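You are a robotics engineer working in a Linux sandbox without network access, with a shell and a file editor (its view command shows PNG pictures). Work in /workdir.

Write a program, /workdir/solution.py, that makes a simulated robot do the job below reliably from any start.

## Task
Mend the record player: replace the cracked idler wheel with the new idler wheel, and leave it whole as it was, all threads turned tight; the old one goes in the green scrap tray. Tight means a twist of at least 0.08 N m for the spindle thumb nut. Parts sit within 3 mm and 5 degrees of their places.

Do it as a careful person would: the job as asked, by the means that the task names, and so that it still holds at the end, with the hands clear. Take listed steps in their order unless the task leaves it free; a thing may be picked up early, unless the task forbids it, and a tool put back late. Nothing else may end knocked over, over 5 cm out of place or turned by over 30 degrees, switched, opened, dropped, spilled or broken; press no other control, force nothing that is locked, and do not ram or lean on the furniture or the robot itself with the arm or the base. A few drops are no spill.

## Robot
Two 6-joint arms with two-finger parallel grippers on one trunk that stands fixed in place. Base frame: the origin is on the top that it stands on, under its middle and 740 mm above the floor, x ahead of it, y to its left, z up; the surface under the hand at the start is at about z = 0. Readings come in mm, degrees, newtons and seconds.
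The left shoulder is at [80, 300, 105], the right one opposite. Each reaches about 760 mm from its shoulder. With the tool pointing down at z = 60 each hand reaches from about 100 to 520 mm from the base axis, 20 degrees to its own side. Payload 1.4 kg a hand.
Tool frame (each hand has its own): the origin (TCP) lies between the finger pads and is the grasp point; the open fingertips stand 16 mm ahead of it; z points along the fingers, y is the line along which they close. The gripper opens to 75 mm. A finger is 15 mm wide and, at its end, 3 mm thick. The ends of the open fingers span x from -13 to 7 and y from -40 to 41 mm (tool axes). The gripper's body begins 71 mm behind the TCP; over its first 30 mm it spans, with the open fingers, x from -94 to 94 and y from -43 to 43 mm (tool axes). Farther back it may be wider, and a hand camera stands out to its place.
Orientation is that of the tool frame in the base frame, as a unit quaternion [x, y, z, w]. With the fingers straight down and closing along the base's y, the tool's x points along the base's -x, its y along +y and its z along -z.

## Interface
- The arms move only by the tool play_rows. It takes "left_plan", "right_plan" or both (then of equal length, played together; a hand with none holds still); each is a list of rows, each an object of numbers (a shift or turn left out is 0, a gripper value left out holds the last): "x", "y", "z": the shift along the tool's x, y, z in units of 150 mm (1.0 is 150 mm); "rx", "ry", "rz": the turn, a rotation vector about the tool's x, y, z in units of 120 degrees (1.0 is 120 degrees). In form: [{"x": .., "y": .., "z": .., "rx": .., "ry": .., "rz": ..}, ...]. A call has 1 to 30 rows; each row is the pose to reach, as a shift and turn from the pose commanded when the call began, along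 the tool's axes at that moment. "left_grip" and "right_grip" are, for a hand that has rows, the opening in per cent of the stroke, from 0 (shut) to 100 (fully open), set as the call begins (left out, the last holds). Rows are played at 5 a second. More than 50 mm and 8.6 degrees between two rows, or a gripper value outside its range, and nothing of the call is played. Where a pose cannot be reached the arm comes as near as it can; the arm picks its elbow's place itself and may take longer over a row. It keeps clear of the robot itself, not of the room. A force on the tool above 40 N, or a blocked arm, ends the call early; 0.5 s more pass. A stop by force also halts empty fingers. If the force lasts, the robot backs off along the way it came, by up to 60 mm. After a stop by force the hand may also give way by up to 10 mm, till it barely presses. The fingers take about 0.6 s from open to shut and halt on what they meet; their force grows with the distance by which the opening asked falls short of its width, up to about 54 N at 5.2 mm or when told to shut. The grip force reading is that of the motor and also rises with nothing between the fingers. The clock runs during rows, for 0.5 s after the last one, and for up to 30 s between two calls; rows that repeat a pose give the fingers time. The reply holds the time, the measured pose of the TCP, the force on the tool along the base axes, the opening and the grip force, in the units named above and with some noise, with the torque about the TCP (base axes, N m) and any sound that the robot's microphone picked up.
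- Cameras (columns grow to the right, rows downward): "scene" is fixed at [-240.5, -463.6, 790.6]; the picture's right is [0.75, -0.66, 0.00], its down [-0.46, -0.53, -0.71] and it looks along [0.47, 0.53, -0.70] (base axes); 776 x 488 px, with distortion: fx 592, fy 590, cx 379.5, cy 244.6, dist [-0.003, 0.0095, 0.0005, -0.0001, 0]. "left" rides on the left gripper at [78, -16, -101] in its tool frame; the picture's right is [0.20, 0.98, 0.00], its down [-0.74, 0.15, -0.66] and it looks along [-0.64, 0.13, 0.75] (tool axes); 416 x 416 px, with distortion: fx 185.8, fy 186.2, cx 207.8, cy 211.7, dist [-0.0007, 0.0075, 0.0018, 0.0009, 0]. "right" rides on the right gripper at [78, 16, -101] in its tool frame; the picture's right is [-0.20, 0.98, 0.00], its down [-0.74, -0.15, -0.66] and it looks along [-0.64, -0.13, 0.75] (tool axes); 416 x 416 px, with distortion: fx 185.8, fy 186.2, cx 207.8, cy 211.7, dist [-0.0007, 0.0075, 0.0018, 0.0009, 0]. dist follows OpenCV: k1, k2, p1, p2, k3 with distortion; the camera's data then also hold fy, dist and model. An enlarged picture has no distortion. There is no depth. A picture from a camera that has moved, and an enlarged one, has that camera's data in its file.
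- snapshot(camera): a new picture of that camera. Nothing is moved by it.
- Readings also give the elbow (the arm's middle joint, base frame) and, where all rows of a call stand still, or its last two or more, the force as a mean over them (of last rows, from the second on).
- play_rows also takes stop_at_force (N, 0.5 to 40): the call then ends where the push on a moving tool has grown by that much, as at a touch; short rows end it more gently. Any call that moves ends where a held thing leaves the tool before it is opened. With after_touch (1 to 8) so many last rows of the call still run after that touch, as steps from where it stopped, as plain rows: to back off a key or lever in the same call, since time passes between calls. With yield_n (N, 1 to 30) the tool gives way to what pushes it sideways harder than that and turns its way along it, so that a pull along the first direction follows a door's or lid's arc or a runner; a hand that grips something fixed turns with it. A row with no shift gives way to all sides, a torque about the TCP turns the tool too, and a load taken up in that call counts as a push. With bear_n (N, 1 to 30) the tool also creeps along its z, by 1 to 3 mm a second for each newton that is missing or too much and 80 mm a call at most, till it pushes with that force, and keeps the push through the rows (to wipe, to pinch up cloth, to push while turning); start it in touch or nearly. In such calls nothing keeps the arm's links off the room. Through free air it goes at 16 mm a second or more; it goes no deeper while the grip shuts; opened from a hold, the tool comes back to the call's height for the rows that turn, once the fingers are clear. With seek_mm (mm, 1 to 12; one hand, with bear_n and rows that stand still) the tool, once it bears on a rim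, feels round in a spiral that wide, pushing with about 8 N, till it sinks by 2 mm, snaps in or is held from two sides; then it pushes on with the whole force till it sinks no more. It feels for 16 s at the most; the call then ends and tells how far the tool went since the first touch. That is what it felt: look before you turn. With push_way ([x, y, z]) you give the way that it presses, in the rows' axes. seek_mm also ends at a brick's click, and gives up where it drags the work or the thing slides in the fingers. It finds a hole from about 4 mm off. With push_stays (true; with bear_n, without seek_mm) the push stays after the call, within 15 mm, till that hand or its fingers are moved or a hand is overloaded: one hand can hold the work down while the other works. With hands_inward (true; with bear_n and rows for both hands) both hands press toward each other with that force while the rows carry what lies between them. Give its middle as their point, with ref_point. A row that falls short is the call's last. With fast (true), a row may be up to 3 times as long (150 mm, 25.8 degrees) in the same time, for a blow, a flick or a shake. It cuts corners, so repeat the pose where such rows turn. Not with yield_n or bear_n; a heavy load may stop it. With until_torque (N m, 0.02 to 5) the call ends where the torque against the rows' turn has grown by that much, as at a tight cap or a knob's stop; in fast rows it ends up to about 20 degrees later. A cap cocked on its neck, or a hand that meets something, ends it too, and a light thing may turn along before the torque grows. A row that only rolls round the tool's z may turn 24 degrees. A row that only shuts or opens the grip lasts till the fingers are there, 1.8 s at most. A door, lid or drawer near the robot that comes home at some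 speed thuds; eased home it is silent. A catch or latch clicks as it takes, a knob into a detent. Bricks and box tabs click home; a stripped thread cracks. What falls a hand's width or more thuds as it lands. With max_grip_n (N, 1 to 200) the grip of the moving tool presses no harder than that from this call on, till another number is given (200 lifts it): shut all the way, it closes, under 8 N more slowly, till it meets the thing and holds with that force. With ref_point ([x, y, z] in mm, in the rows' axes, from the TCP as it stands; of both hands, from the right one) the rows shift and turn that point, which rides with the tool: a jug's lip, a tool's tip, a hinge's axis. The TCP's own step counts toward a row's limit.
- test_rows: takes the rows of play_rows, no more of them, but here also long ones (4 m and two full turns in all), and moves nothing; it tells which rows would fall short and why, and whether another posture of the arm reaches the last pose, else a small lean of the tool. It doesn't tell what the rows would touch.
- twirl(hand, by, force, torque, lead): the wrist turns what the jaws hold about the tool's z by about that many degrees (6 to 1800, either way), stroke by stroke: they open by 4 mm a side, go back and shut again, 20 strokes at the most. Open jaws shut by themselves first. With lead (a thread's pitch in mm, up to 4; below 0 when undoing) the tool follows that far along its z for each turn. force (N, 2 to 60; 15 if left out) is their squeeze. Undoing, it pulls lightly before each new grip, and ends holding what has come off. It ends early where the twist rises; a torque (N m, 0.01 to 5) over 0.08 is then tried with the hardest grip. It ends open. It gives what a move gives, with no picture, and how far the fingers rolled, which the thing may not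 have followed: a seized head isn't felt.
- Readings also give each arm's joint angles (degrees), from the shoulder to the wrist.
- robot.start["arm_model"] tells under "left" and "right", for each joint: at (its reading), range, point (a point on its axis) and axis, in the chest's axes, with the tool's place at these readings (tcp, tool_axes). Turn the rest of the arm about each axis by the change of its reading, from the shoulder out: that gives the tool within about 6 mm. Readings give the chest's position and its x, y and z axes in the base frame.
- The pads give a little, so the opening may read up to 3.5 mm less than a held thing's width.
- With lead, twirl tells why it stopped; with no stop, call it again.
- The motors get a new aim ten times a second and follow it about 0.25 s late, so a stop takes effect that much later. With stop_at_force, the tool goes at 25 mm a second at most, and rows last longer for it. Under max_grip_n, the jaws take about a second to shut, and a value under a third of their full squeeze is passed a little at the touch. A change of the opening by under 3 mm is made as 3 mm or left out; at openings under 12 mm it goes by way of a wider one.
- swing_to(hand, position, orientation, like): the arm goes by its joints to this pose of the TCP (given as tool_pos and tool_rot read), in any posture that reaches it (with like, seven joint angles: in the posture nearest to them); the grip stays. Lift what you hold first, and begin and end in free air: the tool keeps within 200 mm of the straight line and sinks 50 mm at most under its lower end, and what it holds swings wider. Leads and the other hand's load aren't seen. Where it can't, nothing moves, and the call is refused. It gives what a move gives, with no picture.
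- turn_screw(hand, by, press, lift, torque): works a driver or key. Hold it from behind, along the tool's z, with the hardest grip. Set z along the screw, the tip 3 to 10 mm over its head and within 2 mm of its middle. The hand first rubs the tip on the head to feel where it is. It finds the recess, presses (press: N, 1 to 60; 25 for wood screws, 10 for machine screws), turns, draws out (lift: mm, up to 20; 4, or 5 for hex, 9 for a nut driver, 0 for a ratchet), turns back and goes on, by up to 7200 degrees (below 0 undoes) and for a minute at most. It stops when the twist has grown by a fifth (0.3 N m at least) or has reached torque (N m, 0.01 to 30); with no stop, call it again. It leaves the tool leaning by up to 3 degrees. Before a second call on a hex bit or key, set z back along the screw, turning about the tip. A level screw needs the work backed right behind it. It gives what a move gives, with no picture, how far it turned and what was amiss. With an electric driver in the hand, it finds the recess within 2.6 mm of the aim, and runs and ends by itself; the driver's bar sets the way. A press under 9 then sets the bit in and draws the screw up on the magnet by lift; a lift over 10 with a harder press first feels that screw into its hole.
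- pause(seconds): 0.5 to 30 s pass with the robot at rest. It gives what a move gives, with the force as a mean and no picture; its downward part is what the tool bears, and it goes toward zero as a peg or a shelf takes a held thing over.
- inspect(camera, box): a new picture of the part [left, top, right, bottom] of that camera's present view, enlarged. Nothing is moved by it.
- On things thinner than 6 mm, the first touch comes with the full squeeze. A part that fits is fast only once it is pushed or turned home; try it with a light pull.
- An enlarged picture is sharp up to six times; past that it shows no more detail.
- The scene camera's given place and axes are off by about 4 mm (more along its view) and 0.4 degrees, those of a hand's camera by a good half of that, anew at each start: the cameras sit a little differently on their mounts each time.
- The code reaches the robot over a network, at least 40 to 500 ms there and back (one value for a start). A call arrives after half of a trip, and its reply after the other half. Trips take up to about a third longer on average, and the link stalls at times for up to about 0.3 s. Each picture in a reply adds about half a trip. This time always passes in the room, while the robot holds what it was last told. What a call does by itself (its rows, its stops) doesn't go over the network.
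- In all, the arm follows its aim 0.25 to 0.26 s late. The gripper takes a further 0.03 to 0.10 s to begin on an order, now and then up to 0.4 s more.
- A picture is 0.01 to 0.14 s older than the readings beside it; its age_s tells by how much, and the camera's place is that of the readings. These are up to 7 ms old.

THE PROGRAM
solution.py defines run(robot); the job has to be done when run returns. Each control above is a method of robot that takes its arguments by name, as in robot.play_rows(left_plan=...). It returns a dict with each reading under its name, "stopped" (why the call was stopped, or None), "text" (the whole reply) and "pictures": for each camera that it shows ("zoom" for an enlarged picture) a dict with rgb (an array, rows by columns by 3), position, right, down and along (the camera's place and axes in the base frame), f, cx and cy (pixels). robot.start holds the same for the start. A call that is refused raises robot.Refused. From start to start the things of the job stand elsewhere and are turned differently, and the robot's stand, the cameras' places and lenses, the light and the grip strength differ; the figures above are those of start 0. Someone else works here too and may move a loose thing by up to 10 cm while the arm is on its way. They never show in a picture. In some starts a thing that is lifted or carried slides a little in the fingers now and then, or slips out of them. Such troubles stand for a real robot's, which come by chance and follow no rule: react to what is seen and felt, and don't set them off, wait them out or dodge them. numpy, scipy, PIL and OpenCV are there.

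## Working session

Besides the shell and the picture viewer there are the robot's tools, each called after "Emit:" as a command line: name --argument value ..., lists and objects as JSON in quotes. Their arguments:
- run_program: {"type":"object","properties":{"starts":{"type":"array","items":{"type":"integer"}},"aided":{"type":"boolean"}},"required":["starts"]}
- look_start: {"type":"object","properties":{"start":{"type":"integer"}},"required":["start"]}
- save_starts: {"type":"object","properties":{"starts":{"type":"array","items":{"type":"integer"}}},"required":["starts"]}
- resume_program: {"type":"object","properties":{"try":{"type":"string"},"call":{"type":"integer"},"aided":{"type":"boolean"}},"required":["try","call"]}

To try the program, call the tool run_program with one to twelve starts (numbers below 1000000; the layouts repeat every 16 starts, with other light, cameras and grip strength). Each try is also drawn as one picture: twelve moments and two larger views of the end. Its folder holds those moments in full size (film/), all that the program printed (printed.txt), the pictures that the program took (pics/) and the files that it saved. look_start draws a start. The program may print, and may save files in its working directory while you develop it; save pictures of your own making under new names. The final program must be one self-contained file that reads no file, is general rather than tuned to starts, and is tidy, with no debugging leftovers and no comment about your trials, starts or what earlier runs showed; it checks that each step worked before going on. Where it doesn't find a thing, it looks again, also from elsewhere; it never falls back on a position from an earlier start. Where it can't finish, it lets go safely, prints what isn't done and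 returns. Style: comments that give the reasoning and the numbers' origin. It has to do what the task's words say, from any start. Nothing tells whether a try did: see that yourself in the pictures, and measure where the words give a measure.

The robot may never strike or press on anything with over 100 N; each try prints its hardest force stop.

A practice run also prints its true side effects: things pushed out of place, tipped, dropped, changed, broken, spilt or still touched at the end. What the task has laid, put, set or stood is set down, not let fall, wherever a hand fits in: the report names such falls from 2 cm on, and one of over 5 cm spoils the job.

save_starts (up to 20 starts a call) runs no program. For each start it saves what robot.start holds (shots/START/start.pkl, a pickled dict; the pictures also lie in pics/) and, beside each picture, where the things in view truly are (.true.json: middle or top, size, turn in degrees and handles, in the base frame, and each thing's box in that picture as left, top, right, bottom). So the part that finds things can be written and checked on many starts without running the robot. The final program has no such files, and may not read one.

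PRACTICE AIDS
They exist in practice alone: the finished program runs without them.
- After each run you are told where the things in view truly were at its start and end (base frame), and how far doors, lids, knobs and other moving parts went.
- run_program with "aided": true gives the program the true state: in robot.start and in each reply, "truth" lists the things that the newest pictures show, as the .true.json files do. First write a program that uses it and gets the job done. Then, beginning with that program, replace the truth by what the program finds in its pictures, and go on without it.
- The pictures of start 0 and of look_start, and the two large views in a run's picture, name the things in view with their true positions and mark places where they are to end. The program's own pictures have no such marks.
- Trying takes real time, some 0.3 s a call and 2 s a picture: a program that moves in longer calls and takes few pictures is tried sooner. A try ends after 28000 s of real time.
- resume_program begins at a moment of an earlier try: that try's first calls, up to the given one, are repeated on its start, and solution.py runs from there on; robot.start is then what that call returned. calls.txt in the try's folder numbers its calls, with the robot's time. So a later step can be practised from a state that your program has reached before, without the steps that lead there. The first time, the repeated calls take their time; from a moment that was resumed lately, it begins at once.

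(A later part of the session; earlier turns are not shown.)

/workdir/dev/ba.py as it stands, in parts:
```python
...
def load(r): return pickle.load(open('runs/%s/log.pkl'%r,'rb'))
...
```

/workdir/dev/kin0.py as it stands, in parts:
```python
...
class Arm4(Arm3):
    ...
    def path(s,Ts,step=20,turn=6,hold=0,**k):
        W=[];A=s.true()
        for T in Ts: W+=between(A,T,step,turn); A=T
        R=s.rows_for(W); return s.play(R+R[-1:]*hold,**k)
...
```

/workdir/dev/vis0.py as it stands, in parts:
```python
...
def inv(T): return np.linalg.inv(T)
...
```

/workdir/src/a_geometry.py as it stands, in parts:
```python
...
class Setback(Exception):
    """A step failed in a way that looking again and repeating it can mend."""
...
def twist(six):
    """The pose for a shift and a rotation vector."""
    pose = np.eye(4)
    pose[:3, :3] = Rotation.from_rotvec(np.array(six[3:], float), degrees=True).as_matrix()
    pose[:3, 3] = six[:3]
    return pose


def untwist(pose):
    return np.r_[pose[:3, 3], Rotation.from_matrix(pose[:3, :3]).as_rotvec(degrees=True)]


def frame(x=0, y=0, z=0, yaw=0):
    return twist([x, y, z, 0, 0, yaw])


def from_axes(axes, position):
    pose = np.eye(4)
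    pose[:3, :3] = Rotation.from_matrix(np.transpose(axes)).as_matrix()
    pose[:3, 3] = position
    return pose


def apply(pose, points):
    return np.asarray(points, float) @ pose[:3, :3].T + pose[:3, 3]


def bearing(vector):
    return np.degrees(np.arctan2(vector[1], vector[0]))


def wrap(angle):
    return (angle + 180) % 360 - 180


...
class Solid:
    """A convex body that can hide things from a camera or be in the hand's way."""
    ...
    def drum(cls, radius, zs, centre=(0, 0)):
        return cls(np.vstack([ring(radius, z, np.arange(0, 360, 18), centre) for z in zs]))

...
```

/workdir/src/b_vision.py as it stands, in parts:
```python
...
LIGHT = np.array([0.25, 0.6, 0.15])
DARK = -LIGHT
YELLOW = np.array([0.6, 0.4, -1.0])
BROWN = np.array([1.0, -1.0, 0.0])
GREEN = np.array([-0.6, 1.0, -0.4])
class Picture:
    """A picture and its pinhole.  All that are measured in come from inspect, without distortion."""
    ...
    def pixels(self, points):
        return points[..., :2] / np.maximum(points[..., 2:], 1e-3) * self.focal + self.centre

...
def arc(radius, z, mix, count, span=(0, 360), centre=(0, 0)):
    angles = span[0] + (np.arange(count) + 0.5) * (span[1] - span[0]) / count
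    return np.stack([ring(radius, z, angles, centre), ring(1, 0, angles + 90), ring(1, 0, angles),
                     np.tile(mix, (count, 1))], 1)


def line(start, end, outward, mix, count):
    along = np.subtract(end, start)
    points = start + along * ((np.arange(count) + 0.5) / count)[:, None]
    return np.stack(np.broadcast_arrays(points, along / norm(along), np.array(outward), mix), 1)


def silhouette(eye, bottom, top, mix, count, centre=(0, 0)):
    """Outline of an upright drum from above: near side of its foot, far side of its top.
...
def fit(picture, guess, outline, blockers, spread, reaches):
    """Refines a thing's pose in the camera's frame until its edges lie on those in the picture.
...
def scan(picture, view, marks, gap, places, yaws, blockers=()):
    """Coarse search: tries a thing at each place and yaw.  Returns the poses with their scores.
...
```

```bash
cd /workdir && cat > src/c_things.py <<'EOF'
# ------------------------------------------------------------------------ the things

# The player's frame has its origin on the bench under the spindle, and x toward the tone arm.
# All sizes here were measured in the hand cameras' pictures.
DECK_X, DECK_Y, DECK_Z = (-88.0, 152.0), (-99.5, 90.5), 57.8
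SPINDLE, SPINDLE_TOP = (0.0, 0.0), 112.0
POST, POST_TOP = (38.0, -38.0), 79.5  # the idler wheel's post
MOTOR = (14.6, -38.0)
KNOB = (-72.1, -81.7)

PLAYER_SOLIDS = [
    Solid.box((-93, 157), (-104.5, 95.5), (0, DECK_Z - 1)),  # case
    Solid.box((113, 139), (-92, 86), (80, 101)),             # tone arm
    Solid.box((110, 142), (52, 84), (57, 85)),               # its bearing
    Solid.drum(11, (57, 72), KNOB),
    Solid.drum(8.5, (57, 69.5), SPINDLE),
    Solid.drum(3.7, (69, SPINDLE_TOP), SPINDLE),
    Solid.drum(2.7, (57, POST_TOP), POST),
    Solid.drum(2.7, (59, 73), MOTOR),
]
TRAY_HALF, TRAY_FLOOR, TRAY_TOP = (50.0, 42.5), 4.0, 22.0

# What belongs to the robot's stand: the trunk's foot, each arm's foot and its plate.
ROBOT_SOLIDS = [Solid.drum(50, (0, 500), (-20, 0))] + [
    solid for y in (-300, 300) for solid in (Solid.drum(58, (0, 170), (60, y)),
                                             Solid.box((15, 105), (y - 105, y + 105), (0, 15)))]
BENCH_LEFT = 400.0  # the bench ends flush with the left arm's plate


def border(xs, ys, heights, mix, pitch):
    """The four sides of a rectangle, each at a height of its own: low x, high x, low y, high y."""
    (x0, x1), (y0, y1) = xs, ys
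    sides = [((x0, y0 + 4), (x0, y1 - 4), (-1, 0, 0)), ((x1, y0 + 4), (x1, y1 - 4), (1, 0, 0)),
             ((x0 + 4, y0), (x1 - 4, y0), (0, -1, 0)), ((x0 + 4, y1), (x1 - 4, y1), (0, 1, 0))]
    return [line(np.r_[a, z], np.r_[b, z], outward, mix, int(norm(np.subtract(a, b)) / pitch))
            for (a, b, outward), z in zip(sides, heights)]


def deck_outline(eye):
    return border(DECK_X, DECK_Y, [DECK_Z] * 4, LIGHT, 4) + [
        arc(7.1, 58.2, DARK, 24, (60, 300), MOTOR),
        *silhouette(eye, (9, DECK_Z), (9, 70), NO_BLUE, 36, SPINDLE)]


def tray_outline(eye):
    """From above, a wall that faces the camera ends at the bench, the others at the rim."""
    a, b = TRAY_HALF
    facing = eye[0] < -a, eye[0] > a, eye[1] < -b, eye[1] > b
    return border((-a, a), (-b, b), np.where(facing, 0, TRAY_TOP), GREEN, 3)


def nut_outline(eye):
    # Brass mirrors its surroundings, so its brightness is anything; but it never holds blue.
    return silhouette(eye, (12.1, 0.6), (11.7, 11), NO_BLUE, 72)


def clip_outline(eye):
    return silhouette(eye, (6.8, 0.5), (6.5, 9.6), YELLOW, 60) + [arc(2.7, 10, -YELLOW, 20)]


def platter_outline(eye):
    return [arc(75.3, 26, DARK, 120), *silhouette(eye, (19, 26), (18.5, 39), LIGHT, 72)]


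def wheel_outline(disc_mix):
    return lambda eye: [arc(15, 8, disc_mix, 72), *silhouette(eye, (19.8, 0.4), (19.7, 7.6), DARK, 48)]


class Thing:
    """Something to be found: outline is for the fine fit, marks and gap for the coarse scan."""

    def __init__(self, name, radius, outline, marks, gap, solids):
        self.name, self.radius, self.outline, self.solids = name, radius, outline, solids
        self.marks, self.gap = np.vstack(marks), gap
        self.pose = None  # in the base frame, as last seen; None while unknown or in a hand


class Part(Thing):
    """A round part with a bore, which goes on a pin of the player."""

    def __init__(self, name, outline, marks, gap, drums, *, side, width, tips, squeeze, lean, pin, seat, entry):
        # The solids stay a little inside the true shape, so that they do not hide its own edges.
        super().__init__(name, drums[0][0], outline, marks, gap,
                         [Solid.drum(radius - 0.9, (low + 0.7, high - 0.7)) for radius, low, high in drums])
        self.height = drums[-1][2]
        self.side = side        # the hand that handles it
        self.width = width      # of what the fingers close on
        self.tips = tips        # height of the fingertips over its underside
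        self.squeeze = squeeze  # N
        self.lean = lean        # of the hand from the vertical; it spares the wrist's pitch joint
        self.pin = pin
        self.seat = seat        # its height when it is home
        self.entry = entry      # its height when the bore's mouth meets the pin's tip
        self.seated = False


def make_parts():
    wheel = dict(drums=[(20, 0, 8), (6, 7, 10)], side="right", width=40, tips=1.5, squeeze=40, lean=10,
                 pin=POST, seat=61.0, entry=POST_TOP)
    return (
        Part("thumb nut", nut_outline, [arc(13, 6, YELLOW, 16)], 6, [(12.5, 0, 11)], side="left", width=25,
             tips=3.5, squeeze=25, lean=0, pin=SPINDLE, seat=103.0, entry=SPINDLE_TOP),
        # The platter's bore begins 8 mm above its rim.
        Part("platter", platter_outline, [arc(21, 34, LIGHT, 16), arc(76, 26, DARK, 24)], 8,
             [(78.5, 0, 26), (19, 25, 40)], side="left", width=38, tips=29.5, squeeze=60, lean=6,
             pin=SPINDLE, seat=62.0, entry=SPINDLE_TOP - 8),
        Part("idler clip", clip_outline, [arc(8.5, 5, YELLOW, 16)], 4, [(7, 0, 10)], side="left", width=14,
             tips=2.5, squeeze=60, lean=0, pin=POST, seat=71.5, entry=POST_TOP),
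        Part("cracked wheel", wheel_outline(BROWN), [arc(15, 8, BROWN, 24)], 3, **wheel),
        Part("new wheel", wheel_outline(LIGHT), [arc(14.7, 8, LIGHT, 24), arc(20.5, 6, DARK, 16)], 2.8, **wheel),
    )


EOF
cat > src/d_arm.py <<'EOF'
# ------------------------------------------------------------------------------ the arms

JOINTS = [0, 1, 3, 4, 5, 6]  # of the seven readings, the third is no joint of this arm
# Friction holds each joint until its command is this far ahead; gravity adds a little bias.
FRICTION = np.array([0.35, 0.9, 0.8, 0.55, 0.65, 0.55])
BIAS = np.array([0, -0.1, -0.2, 0, 0, 0])
STROKE = 75.0    # the fingers' full opening
FINGERTIP = 17.0  # how far ahead of the TCP the fingertips touch

# Corners of the finger's edges that the hand camera sees: x, y from the inner face, z.
FINGER_EDGES = [
    ((6.04, 0.06, 15.14), (-5.7, -0.15, 13.96), (0, -1, 0), 8),
    ((-5.7, -0.15, 13.96), (-30.89, 0.74, -15.01), (0, -1, 0), 24),
    ((6.69, 2.79, 15.8), (6.72, 7.74, -12.19), (0, 1, 0), 16),
    ((6.72, 7.74, -12.19), (6.83, 15.1, -30.02), (0, 1, 0), 14),
]


def finger_outline(width):
    edges = []
    for side in (-1, 1):
        for start, end, outward, count in FINGER_EDGES:
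            a, b, mirror = np.add(start, (0, width / 2, 0)), np.add(end, (0, width / 2, 0)), np.array([1, side, 1])
            edges.append(line((a + 0.12 * (b - a)) * mirror, (b + 0.12 * (a - b)) * mirror,
                              outward * mirror, DARK, count))
    return edges


def finger_section(z):
    """The finger is a wedge that widens toward -x: its least x and its thickness at this z."""
    return -6 - 0.87 * (FINGERTIP - z), np.interp(-z, (-FINGERTIP, 12, 30, 71), (3, 8, 15, 30))


def hand_solids(width):
    fingers = [Solid([(x, side * (width / 2 + y), z) for z in (FINGERTIP, -71) for least, thick in [finger_section(z)]
                      for x in (least, 7.5) for y in (0, thick)]) for side in (-1, 1)]
    return fingers + [Solid.box((-94, 8), (-52, 52), (-150, -58))]


def hand_points(width):
    """Points all over fingers, body and camera, close enough for the spindle not to slip between."""
    points = [(x, y, z) for x in np.linspace(-94, 104, 12) for y in np.linspace(-43, 43, 5) for z in (-71, -125)]
    for z in np.linspace(FINGERTIP, -71, 16):
        least, thick = finger_section(z)
        points += [(x, side * (width / 2 + y), z) for side in (-1, 1) for y in (0, thick)
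                   for x in np.linspace(least, 7, int((7 - least) / 7) + 2)]
    return np.array(points)


def hand_frame(yaw, lean):
    """Fingers down, leaning toward `yaw`, which is also the way that the camera looks."""
    return frame(yaw=yaw) @ twist([0, 0, 0, 0, 180 - lean, 0])


def raised(pose, by):
    return frame(z=by) @ pose


class Arm:
    """One arm, driven joint by joint, since friction and the readings' errors sit in the joints.

    joints are the readings, aim the command, and offset what the camera says that the readings
    lack.  The poses that it takes and gives are true ones, as far as that is known."""

    def __init__(self, robot, side):
        self.robot, self.side = robot, side
        model, chest = robot.start["arm_model"][side], np.array(robot.start["chest position"]).round()
        self.zero, self.range = np.array(model["at"])[JOINTS], np.array(model["range"])[JOINTS]
        self.axes = np.array(model["axis"])[JOINTS]
        self.axes /= norm(self.axes, axis=1, keepdims=True)
        self.pivots = np.array(model["point"])[JOINTS] + chest
        self.tool = from_axes(model["tool_axes"], model["tcp"] + chest)
        self.home = frame(260, self.pivots[0, 1], 150) @ hand_frame(0, 0)
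        self.offset, self.trim = np.zeros(6), np.zeros(6)
        self.part = self.hold = None  # what it holds, and that part's pose in the tool's frame
        self.take(robot.start)
        self.aim = self.joints
        self.lens = Picture(robot.start["pictures"][side])
        self.mount = inv(self.lens.pose) @ self.forward(self.joints)[0]  # the tool, seen from the camera

    # ---- kinematics

    def forward(self, joints):
        """The tool's pose, and its shift and turn for a degree of each joint."""
        pose, axes, pivots = np.eye(4), [], []
        turns = Rotation.from_rotvec(self.axes * (joints - self.zero)[:, None], degrees=True).as_matrix()
        for axis, pivot, turn in zip(self.axes, self.pivots, turns):
            axes.append(pose[:3, :3] @ axis)
            pivots.append(apply(pose, pivot))
            pose = pose @ np.block([[turn, (pivot - turn @ pivot)[:, None]], [np.zeros(3), 1]])
        pose = pose @ self.tool
        return pose, np.vstack([np.radians(np.cross(axes, pose[:3, 3] - pivots)).T, np.transpose(axes)])

    @staticmethod
    def gap(pose, goal):
        """Shift and turn from a pose to a goal, along the base's axes."""
        return np.r_[goal[:3, 3] - pose[:3, 3], untwist(goal @ inv(pose))[3:]]

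    def solve(self, goal, joints, limited=True):
        """The readings that give this pose.  Where a joint runs out, the hand leans instead."""
        low, high = self.range[:, 0] + 1, self.range[:, 1] - 1
        for _ in range(30):
            pose, jacobian = self.forward(joints + self.offset)
            gap = self.gap(pose, goal)
            step = np.linalg.solve(jacobian.T @ jacobian + 1e-4 * np.eye(6), jacobian.T @ gap)
            stuck = limited & (((joints >= high) & (step > 0)) | ((joints <= low) & (step < 0)))
            if stuck.any():
                jacobian = jacobian * ~stuck
                step = np.linalg.solve(jacobian.T @ jacobian + 1e-4 * np.eye(6), jacobian.T @ gap)
            joints = joints + step * min(1, 15 / max(abs(step).max(), 1e-9))
            joints = joints.clip(low, high) if limited else joints
            if abs(step).max() < 1e-3:
                break
        return joints

    def reaches(self, goal):
        usual = self.zero + [-self.outward(goal), 0, 0, 0, 0, 0]
        gap = self.gap(self.forward(self.solve(goal, usual) + self.offset)[0], goal)
        return norm(gap[:3]) < 2 and norm(gap[3:]) < 3

    def outward(self, pose):
        """The bearing of a place from the arm's foot: the yaw at which the wrist is not rolled."""
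        return bearing(pose[:3, 3] - self.pivots[0])

    def roll(self, pose):
        return wrap(bearing(pose[:3, 1]) - 90 - self.outward(pose))

    @property
    def pose(self):
        return self.forward(self.joints + self.offset)[0]

    @property
    def view(self):
        """Takes base points to the camera's frame."""
        return self.mount @ inv(self.pose)

    def is_really_at(self, pose):
        self.offset = self.offset + self.solve(pose, self.joints, limited=False) - self.joints

    # ---- readings

    def take(self, reply):
        self.reply, self.width = reply, reply[self.side + "_gripper_width"]
        # The angles are rounded to 0.1 degrees; the tool's pose, read with them, fills that in.
        joints = np.array(reply[self.side + "_joint angles"])[JOINTS]
        read = from_axes(Rotation.from_quat(reply[self.side + "_tool_rot"]).as_matrix().T,
                         reply[self.side + "_tool_pos"])
        pose, jacobian = self.forward(joints)
        noise = np.array([0.15] * 3 + [0.05] * 3)
        self.joints = joints + np.linalg.lstsq(np.vstack([jacobian / noise[:, None], np.eye(6) / 0.035]),
                                               np.r_[self.gap(pose, read) / noise, np.zeros(6)], rcond=None)[0]

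    def picture(self, around=None, radius=0):
        """The camera's whole view, or enlarged to `radius` mm round a point of the base frame."""
        box = np.r_[0, 0, self.lens.size]
        if around is not None:
            point = apply(self.view, around)
            half = np.clip(radius * self.lens.focal[0] / max(point[2], 50), self.lens.size[0] / 12, 150)
            middle = self.lens.pixels(point).clip(half, self.lens.size - half)
            box = np.r_[middle - half, middle + half]
        return Picture(self.robot.inspect(camera=self.side, box=box.tolist())["pictures"]["zoom"])

    def calibrate(self):
        """The camera sits a few mm off its given place; the open fingers show where it really is."""
        picture = self.picture(apply(self.pose, (-4, 0, -4)), 66)
        mount, share = fit(picture, self.mount, lambda eye: finger_outline(self.width), [],
                           (3, 3, 3, 0.3, 0.3, 0.3), (20, 14, 10, 6, 4, 3, 3))
        if share > 0.6:
            self.mount = mount
        return share > 0.6

    # ---- motion

    def swing(self, pose):
        """An absolute move, which also makes the command known."""
        self.aim = self.solve(pose, self.joints)
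        goal = self.forward(self.aim)[0]
        self.take(self.robot.swing_to(hand=self.side, position=goal[:3, 3].tolist(),
                                      orientation=Rotation.from_matrix(goal[:3, :3]).as_quat().tolist()))

    def play(self, aims, opening=None, **options):
        """Commands these joint angles, a row each.  Returns why it stopped early, if it did."""
        longest = np.array([45, 8]) * (2.9 if options.get("fast") else 1)
        rows, last = [], self.aim
        for aim in aims:
            aim = aim.clip(self.range[:, 0] + 0.1, self.range[:, 1] - 0.1)
            step = self.gap(self.forward(last)[0], self.forward(aim)[0])
            count = int(max(norm(step.reshape(2, 3), axis=1) / longest)) + 1
            rows += list(np.linspace(last, aim, count + 1)[1:])
            last = aim
        if opening is not None:
            options[self.side + "_grip"] = float(np.clip(100 * opening / STROKE, 0, 100))
        for first in range(0, len(rows), 30):
            begin, chunk = inv(self.forward(self.aim)[0]), rows[first:first + 30]
            plan = [dict(zip(("x", "y", "z", "rx", "ry", "rz"),
                             (untwist(begin @ self.forward(aim)[0]) / ([150] * 3 + [120] * 3)).tolist()))
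                    for aim in chunk]
            self.take(self.robot.play_rows(**{self.side + "_plan": plan}, **options))
            stopped = self.reply["stopped"]
            self.aim = self.joints if stopped else chunk[-1]  # a stop sets the command to the reading
            if self.part and self.width < self.part.width - 5:
                raise Setback(f"the {self.part.name} slipped out of the fingers")
            if stopped:
                return stopped
        return None

    def between(self, start, end, step, turn):
        """Poses on a straight line; the wrist rolls the way that stays within its range."""
        yaws = [self.outward(pose) + self.roll(pose) for pose in (start, end)]
        upright = [frame(yaw=-yaw) @ frame(*-pose[:3, 3]) @ pose for yaw, pose in zip(yaws, (start, end))]
        lean = untwist(inv(upright[0]) @ upright[1])
        shift = end[:3, 3] - start[:3, 3]
        count = int(max(norm(shift) / step, abs(yaws[1] - yaws[0]) / turn, norm(lean) / 5)) + 1
        return [frame(*(start[:3, 3] + t * shift), yaws[0] + t * (yaws[1] - yaws[0])) @ upright[0] @ twist(t * lean)
                for t in np.arange(1, count + 1) / count]

    def aims_through(self, poses, step=25, turn=7):
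        """Commands for a path.  Each joint is told more by what friction will take from it."""
        wanted = resting = self.joints
        ahead, start, aims = (self.aim - self.joints - self.trim - BIAS).clip(-FRICTION, FRICTION), self.pose, []
        for end in poses:
            for pose in self.between(start, end, step, turn):
                wanted = self.solve(pose, wanted)
                moves = np.abs(wanted - resting) > 0.08
                ahead = np.where(moves, FRICTION * np.sign(wanted - resting), ahead)
                resting = np.where(moves, wanted, resting)
                aims.append(wanted + ahead + BIAS + self.trim)
            start = end
        return aims

    def move(self, *poses, step=25, **options):
        aims = self.aims_through(poses, step)
        stopped = self.play(aims + aims[-1:], **options)  # the repeated row lets it come to rest
        if stopped:
            raise Setback(stopped)

    def approach(self, goal):
        """Comes down on the goal from just above it, and learns how the load makes the arm sag.

        A small correction sticks and then jumps; a fresh run from above ends within about 0.7 mm."""
        above = [raised(goal, 8)] if self.pose[2, 3] < goal[2, 3] + 6 else []
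        self.move(*above, goal, step=5)
        self.trim = (self.trim + 0.4 * (self.solve(goal, self.joints) - self.joints)).clip(-1.5, 1.5)

    def relax(self):
        """Takes out the force with which the hand presses."""
        self.play([self.joints + BIAS + self.trim] * 2)

    def shut(self, force):
        self.play([self.aim], opening=0, max_grip_n=force)

    def open(self, width):
        self.part, self.trim = None, np.zeros(6)
        self.play([self.aim], opening=width)


EOF
sed -i 's/^BROWN = .*/NO_BLUE = np.array([0.0, 0.0, -1.0])\nBROWN = np.array([1.0, -1.0, 0.0])/' src/b_vision.py
python3 - <<'EOF'
import pickle
s=pickle.load(open('/workdir/shots/3/start.pkl','rb')); print(s.keys()); print(s['chest position'], s['pictures']['left'].keys())
L=pickle.load(open('/workdir/runs/011_start0/log.pkl','rb')); print(L[93][2].keys()); print(L[93][2]['text'][-300:])
EOF
```

```text
dict_keys(['stopped', 'text', 'time_s', 'left_tool_pos', 'left_tool_rot', 'left_wrist_force', 'left_wrist_torque', 'left_gripper_width', 'left_grip_force', 'left_joint angles', 'left_elbow', 'right_tool_pos', 'right_tool_rot', 'right_wrist_force', 'right_wrist_torque', 'right_gripper_width', 'right_grip_force', 'right_joint angles', 'right_elbow', 'chest position', 'chest axes', 'pictures', 'arm_model'])
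[0.1, -0.0, 105.2] dict_keys(['position', 'right', 'down', 'along', 'f', 'cx', 'cy', 'fy', 'dist', 'model', 'age_s', 'rgb'])
dict_keys(['stopped', 'text', 'time_s', 'left_tool_pos', 'left_tool_rot', 'left_wrist_force', 'left_wrist_torque', 'left_gripper_width', 'left_grip_force', 'left_joint angles', 'left_elbow', 'right_tool_pos', 'right_tool_rot', 'right_wrist_force', 'right_wrist_torque', 'right_gripper_width', 'right_grip_force', 'right_joint angles', 'right_elbow', "left joints allow a turn about the tool's z of", 'chest position', 'chest axes', 'heard', 'truth', 'pictures', 'cmd', 'dq'])
h: 75.0
right_grip_force: 0.1
right_joint angles: [0.4, 26.0, 0.0, 73.6, 81.6, 89.4, 0.8]
right_elbow: [196.0, -299.0, 342.1]
left joints allow a turn about the tool's z of: [120.0, -120.0]
chest position: [-0.0, -0.1, 104.9]
chest axes: [[1.0, 0.0, 0.0], [0.0, 1.0, 0.0], [0.0, 0.0, 1.0]]
heard: pop
```

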